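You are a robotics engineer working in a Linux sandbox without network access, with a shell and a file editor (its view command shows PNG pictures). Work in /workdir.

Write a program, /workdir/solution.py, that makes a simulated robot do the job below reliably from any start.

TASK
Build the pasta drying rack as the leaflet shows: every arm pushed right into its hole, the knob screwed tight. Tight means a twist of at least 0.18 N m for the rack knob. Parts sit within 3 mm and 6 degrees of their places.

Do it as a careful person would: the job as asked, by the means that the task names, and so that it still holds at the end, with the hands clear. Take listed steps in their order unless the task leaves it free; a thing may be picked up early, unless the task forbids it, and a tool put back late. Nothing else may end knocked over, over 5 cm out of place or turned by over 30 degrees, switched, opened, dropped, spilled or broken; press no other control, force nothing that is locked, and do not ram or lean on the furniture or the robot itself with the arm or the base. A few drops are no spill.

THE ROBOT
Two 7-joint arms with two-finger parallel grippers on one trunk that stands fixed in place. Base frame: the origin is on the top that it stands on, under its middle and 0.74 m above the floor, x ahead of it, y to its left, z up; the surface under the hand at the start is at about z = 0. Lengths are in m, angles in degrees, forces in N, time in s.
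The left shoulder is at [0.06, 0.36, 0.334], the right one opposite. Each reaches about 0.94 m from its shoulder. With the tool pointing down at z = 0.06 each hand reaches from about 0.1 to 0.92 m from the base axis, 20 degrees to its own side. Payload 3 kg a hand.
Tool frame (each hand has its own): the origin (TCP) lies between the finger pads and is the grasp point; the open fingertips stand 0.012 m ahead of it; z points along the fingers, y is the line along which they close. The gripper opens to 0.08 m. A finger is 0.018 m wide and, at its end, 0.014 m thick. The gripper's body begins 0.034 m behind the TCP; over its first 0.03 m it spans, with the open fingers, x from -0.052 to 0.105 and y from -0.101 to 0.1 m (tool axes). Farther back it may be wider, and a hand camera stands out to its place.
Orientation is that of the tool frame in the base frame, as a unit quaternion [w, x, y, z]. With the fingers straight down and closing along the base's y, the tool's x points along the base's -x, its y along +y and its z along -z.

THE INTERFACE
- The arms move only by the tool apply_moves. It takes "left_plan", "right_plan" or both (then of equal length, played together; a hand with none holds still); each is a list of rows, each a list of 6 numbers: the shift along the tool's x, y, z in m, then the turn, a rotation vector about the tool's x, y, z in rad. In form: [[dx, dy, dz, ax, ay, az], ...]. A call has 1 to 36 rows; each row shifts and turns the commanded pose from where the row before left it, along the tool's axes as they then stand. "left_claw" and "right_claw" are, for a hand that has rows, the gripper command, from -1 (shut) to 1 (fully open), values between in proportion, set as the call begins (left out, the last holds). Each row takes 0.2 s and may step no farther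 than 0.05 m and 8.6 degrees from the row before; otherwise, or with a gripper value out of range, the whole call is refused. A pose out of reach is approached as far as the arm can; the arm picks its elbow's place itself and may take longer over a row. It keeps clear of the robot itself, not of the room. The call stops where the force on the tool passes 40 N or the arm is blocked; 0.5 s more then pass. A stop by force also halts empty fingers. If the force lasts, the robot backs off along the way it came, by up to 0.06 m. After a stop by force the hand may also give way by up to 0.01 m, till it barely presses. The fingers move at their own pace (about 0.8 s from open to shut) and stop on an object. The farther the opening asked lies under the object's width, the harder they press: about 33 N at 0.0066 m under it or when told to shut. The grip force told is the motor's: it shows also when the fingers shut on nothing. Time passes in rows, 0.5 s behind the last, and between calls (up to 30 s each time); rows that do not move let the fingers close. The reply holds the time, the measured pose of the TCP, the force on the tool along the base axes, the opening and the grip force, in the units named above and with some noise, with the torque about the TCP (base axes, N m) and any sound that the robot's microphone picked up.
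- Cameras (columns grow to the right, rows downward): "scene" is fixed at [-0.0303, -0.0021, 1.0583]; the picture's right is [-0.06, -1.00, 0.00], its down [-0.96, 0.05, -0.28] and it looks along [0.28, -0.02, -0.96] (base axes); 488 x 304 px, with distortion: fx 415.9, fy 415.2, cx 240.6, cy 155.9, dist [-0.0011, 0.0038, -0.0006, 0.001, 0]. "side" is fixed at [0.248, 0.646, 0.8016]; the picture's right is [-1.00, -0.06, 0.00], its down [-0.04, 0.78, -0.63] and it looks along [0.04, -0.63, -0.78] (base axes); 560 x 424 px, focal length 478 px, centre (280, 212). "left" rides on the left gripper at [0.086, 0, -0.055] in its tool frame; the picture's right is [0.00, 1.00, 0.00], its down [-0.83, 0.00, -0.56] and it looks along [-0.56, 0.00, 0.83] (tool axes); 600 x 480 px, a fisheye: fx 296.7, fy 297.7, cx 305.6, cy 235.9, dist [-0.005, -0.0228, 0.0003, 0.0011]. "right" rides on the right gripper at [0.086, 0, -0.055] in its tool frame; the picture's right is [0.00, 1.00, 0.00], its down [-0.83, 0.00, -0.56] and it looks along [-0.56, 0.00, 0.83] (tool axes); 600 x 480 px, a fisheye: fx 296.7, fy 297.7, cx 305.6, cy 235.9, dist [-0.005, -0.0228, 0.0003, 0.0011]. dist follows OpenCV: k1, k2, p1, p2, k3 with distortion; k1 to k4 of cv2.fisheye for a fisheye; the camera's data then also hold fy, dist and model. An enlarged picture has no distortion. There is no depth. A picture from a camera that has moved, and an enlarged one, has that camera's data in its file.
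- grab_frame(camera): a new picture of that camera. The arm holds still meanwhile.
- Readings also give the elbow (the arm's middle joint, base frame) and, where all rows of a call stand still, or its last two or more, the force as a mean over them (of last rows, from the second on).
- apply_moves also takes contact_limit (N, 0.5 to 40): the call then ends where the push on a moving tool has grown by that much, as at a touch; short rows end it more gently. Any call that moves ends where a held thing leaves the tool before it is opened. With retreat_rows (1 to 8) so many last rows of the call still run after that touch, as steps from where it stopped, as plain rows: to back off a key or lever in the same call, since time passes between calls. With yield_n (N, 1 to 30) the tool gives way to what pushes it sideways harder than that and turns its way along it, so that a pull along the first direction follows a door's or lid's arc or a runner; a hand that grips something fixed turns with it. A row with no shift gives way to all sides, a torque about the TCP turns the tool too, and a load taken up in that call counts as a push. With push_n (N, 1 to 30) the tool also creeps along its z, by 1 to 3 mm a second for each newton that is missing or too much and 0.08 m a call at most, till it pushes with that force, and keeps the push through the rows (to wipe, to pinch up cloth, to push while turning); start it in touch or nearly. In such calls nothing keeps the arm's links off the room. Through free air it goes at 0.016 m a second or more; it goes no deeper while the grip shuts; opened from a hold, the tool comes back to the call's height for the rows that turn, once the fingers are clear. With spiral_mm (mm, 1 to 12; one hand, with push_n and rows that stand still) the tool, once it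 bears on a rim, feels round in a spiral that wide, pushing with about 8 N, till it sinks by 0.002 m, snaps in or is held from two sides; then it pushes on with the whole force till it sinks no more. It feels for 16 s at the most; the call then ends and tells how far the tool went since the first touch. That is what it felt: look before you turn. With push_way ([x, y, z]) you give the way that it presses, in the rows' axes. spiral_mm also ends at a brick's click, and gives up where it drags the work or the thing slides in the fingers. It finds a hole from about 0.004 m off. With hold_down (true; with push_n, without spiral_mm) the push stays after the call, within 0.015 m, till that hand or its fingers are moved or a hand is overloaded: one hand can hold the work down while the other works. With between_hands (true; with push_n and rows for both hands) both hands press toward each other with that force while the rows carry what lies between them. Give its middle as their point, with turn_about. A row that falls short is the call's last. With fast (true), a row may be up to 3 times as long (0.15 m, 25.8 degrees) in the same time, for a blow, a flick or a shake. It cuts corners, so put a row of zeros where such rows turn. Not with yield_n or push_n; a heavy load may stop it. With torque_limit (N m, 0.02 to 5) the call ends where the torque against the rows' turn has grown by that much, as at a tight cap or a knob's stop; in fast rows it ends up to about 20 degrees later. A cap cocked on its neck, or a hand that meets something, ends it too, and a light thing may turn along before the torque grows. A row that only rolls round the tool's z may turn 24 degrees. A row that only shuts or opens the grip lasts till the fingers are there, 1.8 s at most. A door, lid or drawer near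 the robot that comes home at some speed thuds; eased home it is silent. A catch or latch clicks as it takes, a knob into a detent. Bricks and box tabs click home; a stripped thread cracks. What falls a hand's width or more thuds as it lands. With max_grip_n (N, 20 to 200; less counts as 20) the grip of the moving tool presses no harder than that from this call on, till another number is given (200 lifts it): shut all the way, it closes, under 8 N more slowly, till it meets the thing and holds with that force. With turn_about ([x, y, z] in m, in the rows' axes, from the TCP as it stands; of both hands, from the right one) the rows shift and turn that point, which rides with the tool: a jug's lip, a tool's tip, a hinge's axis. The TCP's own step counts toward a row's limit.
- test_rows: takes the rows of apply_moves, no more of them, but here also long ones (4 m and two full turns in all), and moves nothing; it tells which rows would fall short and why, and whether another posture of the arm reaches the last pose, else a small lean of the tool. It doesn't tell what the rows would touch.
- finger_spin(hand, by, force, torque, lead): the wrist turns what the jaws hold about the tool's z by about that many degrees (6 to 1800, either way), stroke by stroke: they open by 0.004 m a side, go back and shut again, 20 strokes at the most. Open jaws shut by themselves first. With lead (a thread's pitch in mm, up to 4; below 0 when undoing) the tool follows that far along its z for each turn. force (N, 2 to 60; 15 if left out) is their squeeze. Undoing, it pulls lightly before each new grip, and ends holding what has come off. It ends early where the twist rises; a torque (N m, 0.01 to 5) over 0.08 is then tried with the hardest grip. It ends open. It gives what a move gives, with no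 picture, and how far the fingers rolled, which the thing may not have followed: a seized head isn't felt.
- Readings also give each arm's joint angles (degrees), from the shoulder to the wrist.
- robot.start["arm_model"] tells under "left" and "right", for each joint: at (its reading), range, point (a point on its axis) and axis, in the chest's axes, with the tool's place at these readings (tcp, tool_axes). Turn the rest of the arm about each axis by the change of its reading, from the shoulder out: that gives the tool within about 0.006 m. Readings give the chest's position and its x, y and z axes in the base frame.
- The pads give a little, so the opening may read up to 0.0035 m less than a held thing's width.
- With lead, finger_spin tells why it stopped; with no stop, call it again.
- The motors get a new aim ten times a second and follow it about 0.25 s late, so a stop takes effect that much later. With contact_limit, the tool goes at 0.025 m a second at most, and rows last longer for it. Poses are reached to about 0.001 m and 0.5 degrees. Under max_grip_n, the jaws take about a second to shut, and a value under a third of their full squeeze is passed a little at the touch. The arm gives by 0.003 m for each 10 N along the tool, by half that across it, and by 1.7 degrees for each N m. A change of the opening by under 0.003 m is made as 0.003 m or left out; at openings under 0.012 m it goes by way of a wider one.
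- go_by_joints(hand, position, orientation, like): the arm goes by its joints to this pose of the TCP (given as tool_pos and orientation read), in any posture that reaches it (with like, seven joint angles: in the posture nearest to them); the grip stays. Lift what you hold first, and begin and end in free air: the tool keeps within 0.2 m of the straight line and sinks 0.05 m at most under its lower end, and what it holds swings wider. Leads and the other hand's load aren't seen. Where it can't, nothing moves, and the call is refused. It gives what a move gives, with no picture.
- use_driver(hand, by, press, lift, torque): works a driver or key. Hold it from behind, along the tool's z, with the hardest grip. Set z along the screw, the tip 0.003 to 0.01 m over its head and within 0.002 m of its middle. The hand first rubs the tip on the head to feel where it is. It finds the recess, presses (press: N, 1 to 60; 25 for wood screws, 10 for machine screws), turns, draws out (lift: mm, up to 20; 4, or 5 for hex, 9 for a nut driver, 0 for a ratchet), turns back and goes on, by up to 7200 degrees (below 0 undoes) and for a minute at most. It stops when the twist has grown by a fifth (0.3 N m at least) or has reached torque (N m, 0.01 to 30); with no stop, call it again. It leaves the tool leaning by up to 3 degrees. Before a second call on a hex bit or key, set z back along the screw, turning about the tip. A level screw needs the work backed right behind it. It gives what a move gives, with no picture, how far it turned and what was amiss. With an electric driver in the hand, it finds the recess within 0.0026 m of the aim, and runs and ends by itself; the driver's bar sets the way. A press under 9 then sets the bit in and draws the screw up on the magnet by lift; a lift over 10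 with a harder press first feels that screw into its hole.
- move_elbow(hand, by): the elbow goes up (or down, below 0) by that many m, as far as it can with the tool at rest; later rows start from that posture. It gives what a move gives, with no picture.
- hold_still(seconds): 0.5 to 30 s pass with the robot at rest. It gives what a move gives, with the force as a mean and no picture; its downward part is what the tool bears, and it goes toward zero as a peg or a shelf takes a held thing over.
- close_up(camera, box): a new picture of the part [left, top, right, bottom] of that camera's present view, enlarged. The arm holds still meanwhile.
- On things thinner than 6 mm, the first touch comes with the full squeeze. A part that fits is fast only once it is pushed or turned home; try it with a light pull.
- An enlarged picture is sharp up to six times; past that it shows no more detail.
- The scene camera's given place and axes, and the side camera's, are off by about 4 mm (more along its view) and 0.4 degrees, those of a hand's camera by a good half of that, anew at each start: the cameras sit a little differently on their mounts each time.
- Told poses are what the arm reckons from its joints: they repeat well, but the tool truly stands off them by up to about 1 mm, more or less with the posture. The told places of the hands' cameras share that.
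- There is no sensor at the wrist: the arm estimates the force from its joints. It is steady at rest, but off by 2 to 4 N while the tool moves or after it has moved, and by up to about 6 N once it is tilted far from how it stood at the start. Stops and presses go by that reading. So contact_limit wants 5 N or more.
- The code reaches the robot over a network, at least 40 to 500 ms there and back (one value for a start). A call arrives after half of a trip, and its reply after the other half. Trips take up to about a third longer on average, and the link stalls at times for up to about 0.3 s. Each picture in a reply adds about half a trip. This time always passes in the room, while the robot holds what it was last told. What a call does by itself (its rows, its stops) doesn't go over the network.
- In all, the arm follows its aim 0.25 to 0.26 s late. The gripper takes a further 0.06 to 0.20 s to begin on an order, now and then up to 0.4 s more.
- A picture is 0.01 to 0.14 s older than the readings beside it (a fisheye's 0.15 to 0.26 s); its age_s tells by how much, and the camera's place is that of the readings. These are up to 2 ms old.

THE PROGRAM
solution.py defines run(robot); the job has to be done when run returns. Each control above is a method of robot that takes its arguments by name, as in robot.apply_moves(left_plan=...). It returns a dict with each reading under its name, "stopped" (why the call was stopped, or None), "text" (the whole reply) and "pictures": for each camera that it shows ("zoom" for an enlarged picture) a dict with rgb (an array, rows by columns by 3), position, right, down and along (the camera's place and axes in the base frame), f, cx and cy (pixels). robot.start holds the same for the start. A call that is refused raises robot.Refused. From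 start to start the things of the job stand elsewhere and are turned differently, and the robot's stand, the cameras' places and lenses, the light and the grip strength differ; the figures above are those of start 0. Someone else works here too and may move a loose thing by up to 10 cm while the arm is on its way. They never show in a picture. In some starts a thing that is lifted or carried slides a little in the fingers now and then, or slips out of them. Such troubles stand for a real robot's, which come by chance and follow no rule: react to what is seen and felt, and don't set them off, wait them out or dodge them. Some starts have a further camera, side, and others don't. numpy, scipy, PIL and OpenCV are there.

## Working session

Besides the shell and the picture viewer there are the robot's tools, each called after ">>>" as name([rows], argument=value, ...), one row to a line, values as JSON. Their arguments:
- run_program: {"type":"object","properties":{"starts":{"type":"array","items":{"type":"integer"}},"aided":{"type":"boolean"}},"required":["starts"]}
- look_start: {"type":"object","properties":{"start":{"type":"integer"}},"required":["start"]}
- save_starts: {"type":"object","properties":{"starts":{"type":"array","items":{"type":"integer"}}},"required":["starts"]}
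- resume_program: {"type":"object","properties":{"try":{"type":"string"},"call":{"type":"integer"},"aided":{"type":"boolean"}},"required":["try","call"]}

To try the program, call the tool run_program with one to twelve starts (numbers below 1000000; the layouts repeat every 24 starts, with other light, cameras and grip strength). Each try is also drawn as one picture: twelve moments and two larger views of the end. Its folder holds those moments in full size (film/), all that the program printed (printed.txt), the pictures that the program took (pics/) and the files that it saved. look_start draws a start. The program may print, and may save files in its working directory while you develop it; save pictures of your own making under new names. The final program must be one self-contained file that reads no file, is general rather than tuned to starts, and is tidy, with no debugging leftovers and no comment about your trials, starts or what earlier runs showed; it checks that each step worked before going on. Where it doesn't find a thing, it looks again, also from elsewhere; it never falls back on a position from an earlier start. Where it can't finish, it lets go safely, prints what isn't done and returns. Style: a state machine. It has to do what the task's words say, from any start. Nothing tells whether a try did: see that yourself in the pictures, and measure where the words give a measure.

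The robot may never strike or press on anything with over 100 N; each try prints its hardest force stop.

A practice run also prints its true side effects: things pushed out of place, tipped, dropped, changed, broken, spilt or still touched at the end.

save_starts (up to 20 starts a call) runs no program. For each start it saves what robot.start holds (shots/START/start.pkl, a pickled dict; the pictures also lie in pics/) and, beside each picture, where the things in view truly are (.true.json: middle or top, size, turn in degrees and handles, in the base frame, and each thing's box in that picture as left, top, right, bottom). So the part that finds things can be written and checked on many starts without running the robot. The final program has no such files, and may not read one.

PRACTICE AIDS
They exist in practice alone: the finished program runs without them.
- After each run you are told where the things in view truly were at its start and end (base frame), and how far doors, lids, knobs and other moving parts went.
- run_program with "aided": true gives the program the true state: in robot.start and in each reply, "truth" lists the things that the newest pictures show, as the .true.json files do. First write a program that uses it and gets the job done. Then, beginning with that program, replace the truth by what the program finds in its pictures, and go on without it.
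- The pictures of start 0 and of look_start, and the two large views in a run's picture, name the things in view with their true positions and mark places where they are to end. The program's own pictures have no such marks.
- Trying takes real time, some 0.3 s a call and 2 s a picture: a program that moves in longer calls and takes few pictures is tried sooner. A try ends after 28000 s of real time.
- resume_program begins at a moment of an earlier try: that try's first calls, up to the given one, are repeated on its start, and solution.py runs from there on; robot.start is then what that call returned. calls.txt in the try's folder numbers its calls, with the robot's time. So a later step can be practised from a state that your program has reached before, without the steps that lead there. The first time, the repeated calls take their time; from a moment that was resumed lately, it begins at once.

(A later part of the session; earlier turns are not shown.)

```bash
cd /workdir && ls . src dev runs && wc -l src/*.py && cat src/00_head.py src/05_const.py src/10_geom.py
```

```text
.:
dev
pics
py
runs
shots
solution.py
src
start0

dev:
build.sh
dims.py
fitvis.py
lib0.py
m0.png
m1.png
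mod.py
mont.py
svy.py
t_cal.py
t_gbj.py
t_survey.py
tile.py
truth.py
v.png
v2.png
vis.py

runs:
003_start5
004_start5
005_start5
006_start5
007_start19
008_start19
009_start19
010_start19
011_start19
012_start19
013_start19
014_start5
015_start5
016_start0
016_start14

src:
00_head.py
05_const.py
10_geom.py
20_arm.py
30_space.py
40_camera.py
42_shape.py
44_fit.py
46_kit.py
48_find.py
50_body.py
    8 src/00_head.py
   10 src/05_const.py
   95 src/10_geom.py
  127 src/20_arm.py
  124 src/30_space.py
  109 src/40_camera.py
  118 src/42_shape.py
   91 src/44_fit.py
   99 src/46_kit.py
  121 src/48_find.py
   93 src/50_body.py
  995 total
"""Builds the pasta drying rack."""

from functools import cached_property

import cv2
import numpy as np
from scipy.optimize import least_squares
from scipy.spatial.transform import Rotation
# Sizes of the kit's parts, in m.
BASE_RADIUS, BASE_HEIGHT, SEAT_HEIGHT = 0.085, 0.0195, 0.15
POST_SIDE, POST_TOP, STUD_TOP, STUD_PITCH = 0.0097, 0.2692, 0.281, 0.00125
HUB_RADIUS, HUB_HEIGHT, HUB_SQUARE, HOLE_RIM, HOLE_DEPTH = 0.029, 0.026, 0.0106, 0.0071, 0.018
SPACER_RADIUS, SPACER_HEIGHT, SPACER_BORE = 0.015, 0.022, 0.0075
DOWEL_RADIUS, DOWEL_LENGTH = 0.006, 0.15
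KNOB_RADIUS, KNOB_HEIGHT = 0.017, 0.034
LEAFLET_HEIGHT = 0.27

SAFE_HEIGHT = 0.36
# ---------------------------------------------------------------- geometry

UP = np.array([0.0, 0.0, 1.0])
HANDS = ("left", "right")


def unit(v):
    v = np.asarray(v, float)
    return v / np.linalg.norm(v, axis=-1, keepdims=True)


def rot(vector):
    """Rotation matrix of a rotation vector."""
    return Rotation.from_rotvec(vector).as_matrix()


def rotvec(matrix):
    return Rotation.from_matrix(matrix).as_rotvec()


def heading(angle):
    """Level unit vector at this angle from the base's x."""
    return np.array([np.cos(angle), np.sin(angle), 0.0])


def bearing(v):
    return float(np.arctan2(v[1], v[0]))


def wrap(angle, period=2 * np.pi):
    return (angle + period / 2) % period - period / 2


def between(a, b):
    """Angle between two directions."""
    return float(np.arccos(np.clip(unit(a) @ unit(b), -1, 1)))


def flat(v):
    return np.array([v[0], v[1], 0.0])


def axes(z, x):
    """Right-handed axes with this z, and with x as near to the given one as can be."""
    z = unit(z)
    x = unit(x - (x @ z) * z)
    return np.column_stack([x, np.cross(z, x), z])


def ball(centre, radius):
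    """Points that span a ball."""
    return centre + radius * np.vstack([np.eye(3), -np.eye(3)])


class Pose:
    """A rigid frame: origin p and axes R."""

    def __init__(self, p=(0, 0, 0), R=None):
        self.p = np.array(p, float)
        self.R = np.eye(3) if R is None else np.array(R, float)

    x = property(lambda self: self.R[:, 0])
    y = property(lambda self: self.R[:, 1])
    z = property(lambda self: self.R[:, 2])

    def __mul__(self, other):
        return Pose(self.p + self.R @ other.p, self.R @ other.R)

    def __call__(self, points):
        return self.p + np.asarray(points, float) @ self.R.T

    def inverse(self):
        return Pose(-self.R.T @ self.p, self.R.T)

    def shifted(self, by):
        return Pose(self.p + by, self.R)

    def turned(self, vector, about=None):
        """This frame turned by a rotation vector (outer axes) about a point."""
        turn = rot(vector)
        about = self.p if about is None else about
        return Pose(about + turn @ (self.p - about), turn @ self.R)

    def toward(self, other, share):
        return Pose(self.p + share * (other.p - self.p), rot(share * rotvec(other.R @ self.R.T)) @ self.R)

    def gap(self, other):
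        """Distance and angle to another frame."""
        return np.linalg.norm(other.p - self.p), np.linalg.norm(rotvec(self.R.T @ other.R))


def pointing_down(position, facing, lean=0.0):
    """Tool pose whose camera looks toward the bearing 'facing'; lean tips the fingers that way."""
    ahead = heading(facing)
    return Pose(position, axes(np.sin(lean) * ahead - np.cos(lean) * UP, -np.cos(lean) * ahead - np.sin(lean) * UP))
```

```bash
cd /workdir && cat src/20_arm.py src/30_space.py
```

```text
# ---------------------------------------------------------------- arm model


def _hand_spheres():
    """Spheres (x, y, z, radius) round the gripper's body, its camera and the last link, in the tool frame."""
    out = [(0, y, z, 0.028) for y in np.linspace(-0.077, 0.077, 7) for z in (-0.058, -0.085)]
    out += [(0, y, -0.107, 0.02) for y in (-0.085, -0.055, 0.055, 0.085)]
    out += [(-0.035, 0, z, 0.024) for z in (-0.054, -0.07)]
    out += [(0.09, 0, -0.064, 0.022), (0.062, 0, -0.076, 0.012), (0.04, 0, -0.085, 0.012)]
    out += [(0, 0, z, 0.047) for z in (-0.125, -0.155)]
    out += [(0.048 * a, 0.048 * b, -0.13, 0.028) for a in (-1, 1) for b in (-1, 1)]
    return np.array(out)


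def finger_spheres(opening):
    w = opening / 2
    return np.array([(x, s * (w + y), z, r) for s in (-1, 1) for x in (-0.003, 0.003)
                     for y, z, r in ((0.007, 0.004, 0.008), (0.012, -0.008, 0.008), (0.019, -0.023, 0.01))])


class ArmModel:
    """Forward and inverse kinematics of one arm, and spheres that cover its links."""

    def __init__(self, data, chest):
        self.at = np.radians(data["at"])
        self.low, self.high = np.radians(data["range"]).T
        self.points = chest(data["point"])
        self.axes = unit(np.array(data["axis"]) @ chest.R.T)
        tool = chest.R @ np.array(data["tool_axes"]).T
        self.tool = Pose(chest(data["tcp"]), axes(tool[:, 2], tool[:, 0]))
        self.shoulder = self.points[1]
        self.cross = np.array([np.cross(np.eye(3), a) for a in self.axes])
        self.easy = np.radians([0, -20, 0, 135, 0, 60, 0])
        self._cover_links()

    def _cover_links(self):
        shoulder, upper, elbow, wrist = self.points[1:5]
        a2, a4 = self.axes[[1, 3]]
        a6 = -np.sign(shoulder[1]) * self.axes[5]
        fore = self.axes[4] * np.sign(self.axes[4] @ (wrist - elbow))
        foot = flat(shoulder)
        links = [
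            [(foot + (-x, 0, 0.03), r) for x, r in ((0.0, 0.078), (0.06, 0.1))] + [(foot + 0.08 * UP, 0.07)]
            + [(foot + z * UP, 0.062) for z in (0.12, 0.16, 0.2, 0.25)],
            [(shoulder + s * a2, 0.066) for s in (-0.066, 0, 0.066)],
            [(shoulder + t * (upper - shoulder), 0.064) for t in (0.25, 0.45)],
            [(shoulder + t * (upper - shoulder), 0.064) for t in (0.62, 0.8)]
            + [(elbow + s * a4, 0.064) for s in (-0.05, 0.05)],
            [(wrist - t * fore, 0.064) for t in (0.32, 0.26)],
            [(wrist - 0.2 * fore, 0.06), (wrist - 0.18 * fore + 0.05 * a6, 0.05), (wrist + 0.072 * a6, 0.058)]
            + [(wrist - t * fore + 0.085 * a6, 0.04) for t in (0.06, 0.115)],
            [(wrist, 0.058)] + [(self.tool((0, 0, z)), 0.054) for z in (-0.2, -0.25)],
        ]
        self.link = np.array([i for i, spheres in enumerate(links) for _ in spheres])
        self.centres = np.array([c for spheres in links for c, _ in spheres])
        self.radii = np.array([r for spheres in links for _, r in spheres])
        self.hand = _hand_spheres()

    def frames(self, q):
        """Turn and shift of each link (the foot first) from the model's own posture, for rows of joint angles."""
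        q = np.atleast_2d(q) - self.at
        R = np.empty((len(q), 8, 3, 3))
        t = np.zeros((len(q), 8, 3))
        R[:, 0] = np.eye(3)
        for i, K in enumerate(self.cross):
            turn = np.eye(3) + np.sin(q[:, i, None, None]) * K + (1 - np.cos(q[:, i, None, None])) * (K @ K)
            R[:, i + 1] = R[:, i] @ turn
            t[:, i + 1] = t[:, i] + (R[:, i] - R[:, i + 1]) @ self.points[i]
        return R, t

    def forward(self, q):
        R, t = self.frames(q)
        return Pose(t[0, 7] + R[0, 7] @ self.tool.p, R[0, 7] @ self.tool.R)

    def spheres(self, q, extra):
        """Centres and radii of the links' spheres, the hand's, and the extra ones given in the tool frame."""
        R, t = self.frames(q)
        riding = np.vstack([self.hand, extra])
        links = np.einsum("nkij,kj->nki", R[:, self.link], self.centres) + t[:, self.link]
        hand = self.tool(riding[:, :3]) @ R[:, 7].transpose(0, 2, 1) + t[:, 7, None]
        return np.concatenate([links, hand], 1), np.concatenate([self.radii, riding[:, 3]])

    def solve(self, pose, seeds, rounds=40):
        """Joint angles that reach the pose from each seed by least motion, and which of them got there."""
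        q = np.atleast_2d(seeds).copy()
        low, high = self.low + 0.03, self.high - 0.03
        for _ in range(rounds):
            R, t = self.frames(q)
            tcp = t[:, 7] + R[:, 7] @ self.tool.p
            error = np.hstack([pose.p - tcp, 0.25 * rotvec(pose.R @ (R[:, 7] @ self.tool.R).transpose(0, 2, 1))])
            size = np.linalg.norm(error, axis=1)
            if size.max() < 1e-4:
                break
            spin = np.einsum("nkij,kj->nki", R[:, :7], self.axes)
            lever = tcp[:, None] - np.einsum("nkij,kj->nki", R[:, :7], self.points) - t[:, :7]
            J = np.concatenate([np.cross(spin, lever), 0.25 * spin], 2)
            error *= np.minimum(1, 0.1 / (size + 1e-9))[:, None]
            for _ in range(2):
                step = (J @ np.linalg.solve(J.transpose(0, 2, 1) @ J + 2e-4 * np.eye(6), error[..., None]))[..., 0]
                J[((q <= low) & (step < 0)) | ((q >= high) & (step > 0))] = 0
            q = np.clip(q + step, low, high)
        return q, size < 5e-4

    def postures(self, pose, rng, count=48):
        """Different postures that reach the pose."""
        seeds = self.easy + rng.normal(size=(count, 7)) * [0.9, 0.5, 0.9, 0.2, 0.8, 0.4, 1.3]
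        seeds[:, 0] += bearing(pose.p - self.shoulder) * self.axes[0, 2] * rng.uniform(0, 1, count)
        q, reached = self.solve(pose, np.clip(seeds, self.low + 0.1, self.high - 0.1))
        return q[reached]

    def follow(self, q, poses):
        """Joint angles along straight moves through the poses, or None where the arm can't follow."""
        path, here = [q], self.forward(q)
        for pose in poses:
            distance, angle = here.gap(pose)
            count = int(max(distance / 0.015, angle / 0.1)) + 1
            for k in range(1, count + 1):
                step, reached = self.solve(here.toward(pose, k / count), path[-1], 12)
                if not reached[0] or np.abs(step[0] - path[-1]).max() > 0.35:
                    return None
                path.append(step[0])
            here = pose

    def slack(self, q):
        """How far each posture is from its nearest joint limit."""
        return np.minimum(q - self.low, self.high - q).min(-1)
# ---------------------------------------------------------------- obstacles and paths


class Obstacles:
    """Solids to keep clear of: rods (capsules), upright drums, boxes and the far sides of planes."""

    def __init__(self, rods=(), drums=(), boxes=(), planes=()):
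        self.rods, self.drums, self.boxes, self.planes = list(rods), list(drums), list(boxes), list(planes)

    def __add__(self, other):
        return Obstacles(self.rods + other.rods, self.drums + other.drums,
                         self.boxes + other.boxes, self.planes + other.planes)

    def distance(self, points):
        """Distance from each point to the nearest solid."""
        shape, points = points.shape[:-1], points.reshape(-1, 3)
        best = np.full(len(points), 1.0)
        if self.rods:
            start, end, radius = (np.array(column) for column in zip(*self.rods))
            span = end - start
            length2 = (span ** 2).sum(1) + 1e-12
            ahead = points @ span.T - (start * span).sum(1)
            share = np.clip(ahead / length2, 0, 1)
            apart2 = (points ** 2).sum(1)[:, None] - 2 * points @ start.T + (start ** 2).sum(1)
            best = (np.sqrt(np.maximum(apart2 - 2 * share * ahead + share ** 2 * length2, 0)) - radius).min(1)
        for pose, radius, half in self.drums:
            local = (points - pose.p) @ pose.R
            best = np.minimum(best, _outside(np.column_stack([np.hypot(*local.T[:2]) - radius, abs(local[:, 2]) - half])))
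        for pose, half in self.boxes:
            best = np.minimum(best, _outside(abs((points - pose.p) @ pose.R) - half))
        for normal, level in self.planes:
            best = np.minimum(best, points @ normal - level)
        return best.reshape(shape)

    def blocks(self, points, eye):
        """Which of the points a solid hides from the eye."""
        left = np.linalg.norm(eye - points, axis=1)
        way = (eye - points) / left[:, None]
        gone, hidden = np.full(len(points), 0.002), np.zeros(len(points), bool)
        while (open_ := ~hidden & (gone < left - 0.012)).any():
            gap = self.distance(points[open_] + way[open_] * gone[open_, None])
            hidden[open_] = gap < 0
            gone[open_] += np.maximum(gap, 0.003)
        return hidden


def _outside(excess):
    return np.linalg.norm(np.maximum(excess, 0), axis=1) + np.minimum(excess.max(1), 0)


# The robot's camera pole: its foot, its clamp, the pole and its head.
POLE = Obstacles(drums=[(Pose(0.03 * UP), 0.052, 0.03)], boxes=[(Pose(0.09 * UP), np.array([0.08, 0.03, 0.04]))],
                 rods=[(0.1 * UP, np.array([-0.16, 0, 0.8]), 0.028), ((-0.12, 0, 0.85), (-0.12, 0, 0.85), 0.09)])


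class Space:
    """Tells how freely one arm stands among the obstacles, and finds joint paths through them."""

    LINK_MARGIN = 0.012

    def __init__(self, arm, obstacles, extra):
        self.arm, self.obstacles, self.extra = arm, obstacles, extra
        count = len(arm.link)
        link = np.concatenate([arm.link, np.full(len(arm.hand) + len(extra), 7)])
        self.moving = link > 1
        self.margin = np.where(np.arange(len(link)) < count, self.LINK_MARGIN, 0.0)
        self.pairs = np.nonzero(((link[:, None] >= 5) & (link[None] <= 2))
                                | ((link[:, None] == 7) & (link[None] <= 4)))

    def clearance(self, q):
        """Least gap of each posture to the obstacles and to the arm itself."""
        centres, radii = self.arm.spheres(q, self.extra)
        outer = self.obstacles.distance(centres[:, self.moving]) - (radii + self.margin)[self.moving]
        a, b = self.pairs
        inner = np.linalg.norm(centres[:, a] - centres[:, b], axis=2) - radii[a] - radii[b]
        return np.minimum(outer.min(1), inner.min(1))

    def passable(self, a, b, gap):
        """Whether the straight joint move keeps the gap, or near its ends as much as they have."""
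        count = int(np.abs(b - a) @ [0.6, 0.6, 0.5, 0.5, 0.3, 0.3, 0.12] / 0.012) + 2
        path = np.linspace(a, b, count)
        clear = self.clearance(path)
        travelled = 0.002 * np.arange(count)
        needed = np.minimum(gap, np.minimum(clear[0] + travelled, clear[-1] + travelled[::-1]) - 0.003)
        return bool((clear >= needed).all())

    def route(self, start, goal, rng, gap=0.02, rounds=150):
        """Postures to pass on the way to the goal (the last of them), or None."""
        if self.passable(start, goal, gap):
            return [goal]
        trees = ([[start]], [[goal]])
        for branches in trees:
            end = branches[0][0]
            here = self.arm.forward(end)
            for height in (0.06, 0.14, max(0.2, SAFE_HEIGHT - here.p[2])):
                raised, reached = self.arm.solve(here.shifted(height * UP), branches[-1][-1])
                if not reached[0] or not self.passable(branches[-1][-1], raised[0], gap):
                    break
                branches.append(branches[-1] + [raised[0]])
        if self.passable(trees[0][-1][-1], trees[1][-1][-1], gap):
            return self._shortened(trees[0][-1] + trees[1][-1][::-1], gap)
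        for k in range(rounds):
            middle = (start + goal) / 2 if k % 3 else self.arm.easy
            samples = np.clip(middle + rng.normal(size=(12, 7)) * 0.25 * (1 + k / 30), self.arm.low + 0.1, self.arm.high - 0.1)
            clear = self.clearance(samples)
            if clear.max() < gap + 0.01:
                continue
            sample, joined = samples[np.argmax(clear)], []
            for branches in trees:
                near = sorted(branches, key=lambda path: np.linalg.norm(path[-1] - sample))[:2]
                path = next((path + [sample] for path in near if self.passable(path[-1], sample, gap)), None)
                if path:
                    branches.append(path)
                    joined.append(path)
            if len(joined) == 2:
                return self._shortened(joined[0] + joined[1][-2::-1], gap)
        return None

    def _shortened(self, path, gap):
        out, at = [], 0
        while at < len(path) - 1:
            at = next((k for k in range(len(path) - 1, at + 1, -1) if self.passable(path[at], path[k], gap)), at + 1)
            out.append(path[at])
        return out
```

```bash
cd /workdir && cat src/40_camera.py src/42_shape.py src/44_fit.py
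```

```text
# ---------------------------------------------------------------- pictures


def smooth(image, sigma):
    return cv2.GaussianBlur(image, (0, 0), sigma)


def sample(image, pixels):
    """The image's values at these (column, row) places; zero outside it."""
    at = np.asarray(pixels, np.float32)
    return cv2.remap(image, at, None, cv2.INTER_LINEAR, borderMode=cv2.BORDER_CONSTANT)


def doubled(normal):
    """A direction as its doubled angle, in which opposite directions are the same."""
    x, y = normal[..., 0], normal[..., 1]
    return np.stack([x * x - y * y, 2 * x * y], -1)


class Edges:
    """The edges of an image, judged by contrast relative to the brightness so that shade matters little."""

    def __init__(self, rgb, sigma=1.2):
        image = smooth(rgb.astype(np.float32), sigma)
        level = smooth(image, 4 * sigma) + 12
        self.dx = cv2.Sobel(image, -1, 1, 0, scale=sigma / 8) / level
        self.dy = cv2.Sobel(image, -1, 0, 1, scale=sigma / 8) / level
        self.faint = max(0.012, 3 * float(np.median(np.linalg.norm(self.dx[::4, ::4], axis=2))))
        self.blurred = {}

    @cached_property
    def lines(self):
        """Thin edges, as doubled directions of a length that saturates with the contrast."""
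        dx, dy = self.dx, self.dy
        tensor = np.dstack([(dx * dx - dy * dy).sum(2), 2 * (dx * dy).sum(2)])
        power = np.linalg.norm(tensor, axis=2)
        angle = np.arctan2(tensor[..., 1], tensor[..., 0]) / 2
        grid = np.dstack(np.meshgrid(np.arange(power.shape[1]), np.arange(power.shape[0])))
        normal = np.dstack([np.cos(angle), np.sin(angle)])
        crest = (power >= sample(power, grid + normal)) & (power > sample(power, grid - normal))
        beside = np.minimum(sample(power, grid + 3 * normal), sample(power, grid - 3 * normal))
        sharp = np.maximum(power - beside, 0) * crest
        return (tensor / (power[..., None] + 1e-12) * (sharp / (sharp + self.faint ** 2))[..., None]).astype(np.float32)

    def field(self, blur):
        """The thin edges spread by a blur, each with a crest of about one."""
        if blur not in self.blurred:
            self.blurred[blur] = smooth(self.lines, blur) * np.float32(2.5 * blur)
        return self.blurred[blur]

    def support(self, pixels, normals, blur):
        """For each row of outline points, how well edges of their direction lie under each."""
        return np.clip((sample(self.field(blur), pixels) * doubled(normals)).sum(-1), -0.5, 1)

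    def nearest(self, pixels, normals, reach):
        """Offset along each normal to the likeliest edge within reach, and that edge's clearness."""
        steps = np.arange(-reach - 1, reach + 1.25, 0.5)
        at = pixels[:, None] + steps[:, None] * normals[:, None]
        dx, dy = sample(self.dx, at), sample(self.dy, at)
        nx, ny = normals[:, 0, None, None], normals[:, 1, None, None]
        across, along = ((dx * nx + dy * ny) ** 2).sum(2), ((dy * nx - dx * ny) ** 2).sum(2)
        power = np.maximum(across - 3 * along, 0)
        before, peak, after = across[:, :-4], across[:, 2:-2], across[:, 4:]
        crest = (peak >= across[:, 1:-3]) & (peak > across[:, 3:-1])
        clear = crest * (power / (power + self.faint ** 2))[:, 2:-2]
        rows, best = np.arange(len(at)), np.argmax(clear / (1 + (steps[2:-2] / reach) ** 2), axis=1)
        shift = (after - before) / (2 * np.maximum(2 * peak - before - after, 1e-12))
        return steps[2:-2][best] + np.clip(shift[rows, best], -0.5, 0.5), clear[rows, best]


class Picture:
    """A picture with its camera (x right, y down, z along the view) and the solids that may block the view."""

    def __init__(self, data, correction=None, blockers=None):
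        self.data, self.rgb = data, data["rgb"]
        self.told = Pose(data["position"], axes(np.array(data["along"]), np.array(data["right"])))
        self.frame = self.told * correction if correction else self.told
        self.focal = np.array([data["f"], data.get("fy", data["f"])])
        self.centre = np.array([data["cx"], data["cy"]]) - 0.5
        self.fisheye = data["dist"] if data.get("model") == "fisheye" else None
        self.size = np.array(self.rgb.shape[1::-1])
        self.blockers = blockers or Obstacles()

    @cached_property
    def edges(self):
        return Edges(self.rgb, 0.8 if self.fisheye is not None else 1.2)

    def project(self, points, frame=None):
        frame = frame or self.frame
        local = (points - frame.p) @ frame.R
        if self.fisheye is None:
            return self.centre + self.focal * local[..., :2] / np.maximum(local[..., 2:], 1e-4)
        radius = np.linalg.norm(local[..., :2], axis=-1, keepdims=True) + 1e-12
        angle = np.arctan2(radius, local[..., 2:])
        bent = angle * np.polyval([*self.fisheye[::-1], 1], np.minimum(angle, 1.2) ** 2)
        return self.centre + self.focal * local[..., :2] * bent / radius

    def frames(self, points):
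        """Which of the points fall inside the picture."""
        pixels = self.project(points)
        inside = ((pixels > 4) & (pixels < self.size - 5)).all(-1)
        return inside & (unit(points - self.frame.p) @ self.frame.z > 0.53)

    def shows(self, points, others=None):
        """Which of the points are inside the picture and not hidden."""
        seen = self.frames(points)
        solids = self.blockers + others if others else self.blockers
        seen[seen] = ~solids.blocks(points[seen], self.frame.p)
        return seen
# ---------------------------------------------------------------- shapes


def ring(radius, height, count):
    """Points round the z axis, with their outward directions."""
    angle = (np.arange(count) + 0.5) * 2 * np.pi / count
    outward = np.column_stack([np.cos(angle), np.sin(angle), np.zeros(count)])
    return radius * outward + height * UP, outward


def crease(points, tangents, face, other_face=None):
    """Points of an edge with its direction and the normals of the faces that meet there."""
    return np.stack(np.broadcast_arrays(points, tangents, face, face if other_face is None else other_face), 1)


def straight(a, b, face, other_face=None):
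    count = int(np.clip(np.linalg.norm(b - a) / 0.0012, 3, 24))
    return crease(a + (b - a) * np.linspace(0.1, 0.9, count)[:, None], unit(b - a), face, other_face)


def square(side, height, face):
    corners = [side / 2 ** 0.5 * heading(np.pi / 4 + k * np.pi / 2) + height * UP for k in range(5)]
    return np.vstack([straight(a, b, face) for a, b in zip(corners, corners[1:])])


class Shape:
    """A turned solid. Skins are lines of (radius, height) from the bottom up, and marks are further edges.

    Corners at the heights in 'rounded' show only where they bound the view.
    """

    def __init__(self, skins, marks=(), rounded=(), solid=None, step=0.003):
        self.solid = np.array(solid or skins[0], float)
        self.radius = self.solid[:, 0].max()
        self.bottom, self.top = self.solid[0, 1], self.solid[-1, 1]
        creases, sharp, sides = list(marks), [np.ones(len(mark), bool) for mark in marks], []
        for skin in map(np.array, skins):
            spans = np.diff(skin, axis=0)
            normals = unit(spans[:, ::-1] * (1, -1))
            for (radius, height), a, b in zip(skin[1:], normals, normals[1:]):
                points, out = ring(radius, height, int(np.clip(2 * np.pi * radius / step, 24, 72)))
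                creases.append(crease(points, np.cross(UP, out), a[0] * out + a[1] * UP, b[0] * out + b[1] * UP))
                sharp.append(np.full(len(points), height not in rounded))
            for start, span, normal in zip(skin, spans, normals):
                count = int(np.clip(np.linalg.norm(span) / step * 1.5, 1, 40))
                if normal[0] > 0.1:
                    sides += [(*(start + span * (k + 0.5) / count), *normal) for k in range(count)]
        self.creases, self.sharp, self.sides = np.vstack(creases), np.concatenate(sharp), np.array(sides)

    def outline(self, eye):
        """The points and directions of the edges that are seen from the eye, all in the shape's frame."""
        points, tangents, faces = self.creases[:, 0], self.creases[:, 1], self.creases[:, 2:]
        facing = np.einsum("nkj,nj->nk", faces, unit(eye - points)) > 0.08
        shown = facing.any(1) & (self.sharp | ~facing.all(1))
        points, tangents = [points[shown]], [tangents[shown]]
        radius, height, out, up = self.sides.T
        cosine = (out * radius + up * (height - eye[2])) / (out * np.hypot(eye[0], eye[1]) + 1e-12)
        radius, height, out, up, cosine = np.array([radius, height, out, up, cosine])[:, np.abs(cosine) < 0.98, None]
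        for side in (-1, 1):
            angle = bearing(eye) + side * np.arccos(cosine)
            outward = np.hstack([np.cos(angle), np.sin(angle), 0 * angle])
            points.append(radius * outward + height * UP)
            tangents.append(out * UP - up * outward)
        points, tangents = np.vstack(points), np.vstack(tangents)
        way = unit(eye - points)
        ray = points[:, None] + way[:, None] * np.geomspace(0.002, self.top - self.bottom, 24)[:, None]
        bulk = np.interp(ray[..., 2], self.solid[:, 1], self.solid[:, 0], left=0, right=0)
        free = (np.hypot(ray[..., 0], ray[..., 1]) >= bulk - 0.0004).all(1) & (np.abs((way * tangents).sum(1)) < 0.97)
        return points[free], tangents[free]


def side_hole(angle):
    """The rim of a hub's side hole."""
    across, height, _ = ring(HOLE_RIM, 0, 28)[0].T
    depth = np.sqrt(HUB_RADIUS ** 2 - across ** 2)
    turn = rot(angle * UP).T
    points = np.column_stack([depth, across, height]) @ turn
    tangents = unit(np.column_stack([across * height / depth, -height, across])) @ turn
    return crease(points, tangents, unit(points * (1, 1, 0)))


def hub_shape(twist=None, square_hole=True):
    """A hub, with its square hole along the axes and its side holes at a twist to it; without a twist, plain."""
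    r, h, marks = HUB_RADIUS, HUB_HEIGHT / 2, []
    if twist is not None:
        marks = [side_hole(twist + k * np.pi / 2) for k in range(4)] + [square(HUB_SQUARE, h, UP)] * square_hole
    return Shape([[(0, -h), (r, -h), (r, h - 0.003), (r - 0.003, h), (0, h)]], marks)


def stand_shape(post=True):
    body = [(0, 0), (BASE_RADIUS, 0), (BASE_RADIUS, BASE_HEIGHT), (0.02, BASE_HEIGHT),
            (0.016, SEAT_HEIGHT), (0.005, SEAT_HEIGHT)]
    stud = [(0.004, POST_TOP), (0.004, STUD_TOP - 0.001), (0.003, STUD_TOP), (0, STUD_TOP)]
    marks = [square(POST_SIDE, POST_TOP, UP)]
    for angle in np.arange(4) * np.pi / 2:
        corner = POST_SIDE / 2 ** 0.5 * heading(angle + np.pi / 4)
        marks.append(straight(corner + SEAT_HEIGHT * UP, corner + POST_TOP * UP,
                              heading(angle), heading(angle + np.pi / 2)))
    return Shape([body, stud], marks * post, [STUD_TOP - 0.001], body + [(0.005, POST_TOP)] + stud)


def spacer_shape():
    r, h, b = SPACER_RADIUS, SPACER_HEIGHT / 2, SPACER_BORE
    bores = [crease(points, np.cross(UP, out), side * UP) for side in (-1, 1)
             for points, out in (ring(b + 0.001, side * h, 24), ring(b, side * (h - 0.001), 24))]
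    return Shape([[(0, -h), (r, -h), (r, h), (0, h)]], bores, step=0.002)


def dowel_shape():
    r, h, bevel = DOWEL_RADIUS, DOWEL_LENGTH / 2, 0.0015
    skin = [(0, -h), (r - bevel, -h), (r, bevel - h), (r, h - bevel), (r - bevel, h), (0, h)]
    return Shape([skin], rounded=[bevel - h, h - bevel])


def knob_shape():
    r, h = KNOB_RADIUS, KNOB_HEIGHT / 2
    skin = [(0, -h), (0.014, -h), (0.014, -0.005), (r, 0), (r, 0.011), (0.012, h), (0, h)]
    return Shape([skin], rounded=[0, 0.011], step=0.002)
# ---------------------------------------------------------------- fitting shapes to pictures


class Trace:
    """A shape's outline in one picture, and how it moves with small shifts and turns along the given axes."""

    def __init__(self, picture, shape, pose, along, others):
        points, tangents = shape.outline(pose.inverse()(picture.frame.p))
        points, tangents = pose(points), tangents @ pose.R.T
        self.total = len(points)
        seen = picture.shows(points, others)
        points, tangents = points[seen], tangents[seen]
        self.picture, self.points, self.pixels = picture, points, picture.project(points)
        slope = np.stack([picture.project(points + step) - self.pixels for step in 1e-5 * np.eye(3)], -1) / 1e-5
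        self.normals = unit(np.einsum("nij,nj->ni", slope, tangents)[:, ::-1] * (1, -1) + 1e-12)
        lever = np.stack([np.cross(axis, points - pose.p) for axis in along.T], -1)
        self.motion = np.concatenate([slope @ along, slope @ lever], 2)
        self.across = np.einsum("ni,nik->nk", self.normals, self.motion)


class Fit:
    """Finds the pose of a shape near a guess; spread is the guess's doubt in shift and turn along the axes."""

    def __init__(self, pictures, shape, guess, spread, along=None, others=None):
        self.pictures, self.shape, self.others = pictures, shape, others
        self.guess = self.pose = guess
        self.spread = np.maximum(spread, 1e-6)
        self.along = np.eye(3) if along is None else along
        self.quality = self.seen = 0.0

    def _traces(self):
        traces = [Trace(picture, self.shape, self.pose, self.along, self.others) for picture in self.pictures]
        return [trace for trace in traces if len(trace.points) >= 8]

    def _offset(self):
        return np.concatenate([(self.pose.p - self.guess.p) @ self.along, rotvec(self.pose.R @ self.guess.R.T) @ self.along])

    def _step(self, step):
        self.pose = self.pose.turned(self.along @ step[3:]).shifted(self.along @ step[:3])

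    def search(self, count=1500):
        """A population of poses climbs onto the edges, first blurred and then ever sharper."""
        rng = np.random.default_rng(0)
        for doubt in (1.0, 0.3):
            traces = self._traces()
            if not traces:
                break
            motion = np.vstack([trace.across for trace in traces])
            stiffness = motion.T @ motion / len(motion)
            reach = doubt * np.sqrt(np.trace(stiffness * np.outer(self.spread, self.spread)))
            offset, steps = self._offset(), rng.normal(size=(count, 6)) * self.spread * doubt
            steps[0] = 0
            for blur in [b for b in (8, 8, 5, 5, 3) if b < reach / 3] + [3, 2, 2, 1.3]:
                score = np.hstack([self._support(trace, steps, blur) for trace in traces]).mean(1)
                score -= 0.004 * (((steps + offset) / self.spread) ** 2).sum(1)
                best = steps[np.argsort(-score)[:count // 12]]
                jitter = np.linalg.cholesky(np.linalg.inv(4 * stiffness / blur ** 2 + np.diag(4 / self.spread ** 2)))
                steps = np.vstack([best, np.repeat(best, 11, 0) + rng.normal(size=(11 * len(best), 6)) @ jitter.T])
            self._step(best[0])
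        return self.refine()

    @staticmethod
    def _support(trace, steps, blur):
        some = slice(None, None, len(trace.points) // 120 + 1)
        pixels = trace.pixels[some] + (steps @ trace.motion[some].reshape(-1, 6).T).reshape(len(steps), -1, 2)
        return trace.picture.edges.support(pixels, trace.normals[some], blur)

    def refine(self):
        """Draws the outline onto the nearest edges; quality is the share of it that then lies on one."""
        for reach in (4, 3, 2, 2):
            traces = self._traces()
            if not traces:
                self.quality = self.seen = 0.0
                break
            found = [trace.picture.edges.nearest(trace.pixels, trace.normals, reach) for trace in traces]
            miss, clear = np.hstack(found)
            motion, step = np.vstack([trace.across for trace in traces]), np.zeros(6)
            for _ in range(4):
                weight = clear / (1 + ((miss - motion @ step) / (0.4 * reach)) ** 2) ** 2 / 2
                matrix = motion.T @ (motion * weight[:, None]) + np.diag(self.spread ** -2.0)
                step = np.linalg.solve(matrix, motion.T @ (weight * miss) - self._offset() / self.spread ** 2)
            self._step(step)
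            self.quality = float(np.mean(clear / (1 + ((miss - motion @ step) / 1.5) ** 4)))
            self.seen = max(len(trace.points) / trace.total for trace in traces)
            self.doubt = np.sqrt(np.diag(np.linalg.inv(matrix)))
        return self

    def rate(self, blur=1.3):
        """How well the outline lies on edges just as it stands."""
        traces = self._traces()
        return float(np.hstack([self._support(t, np.zeros((1, 6)), blur) for t in traces]).mean()) if traces else 0.0
```

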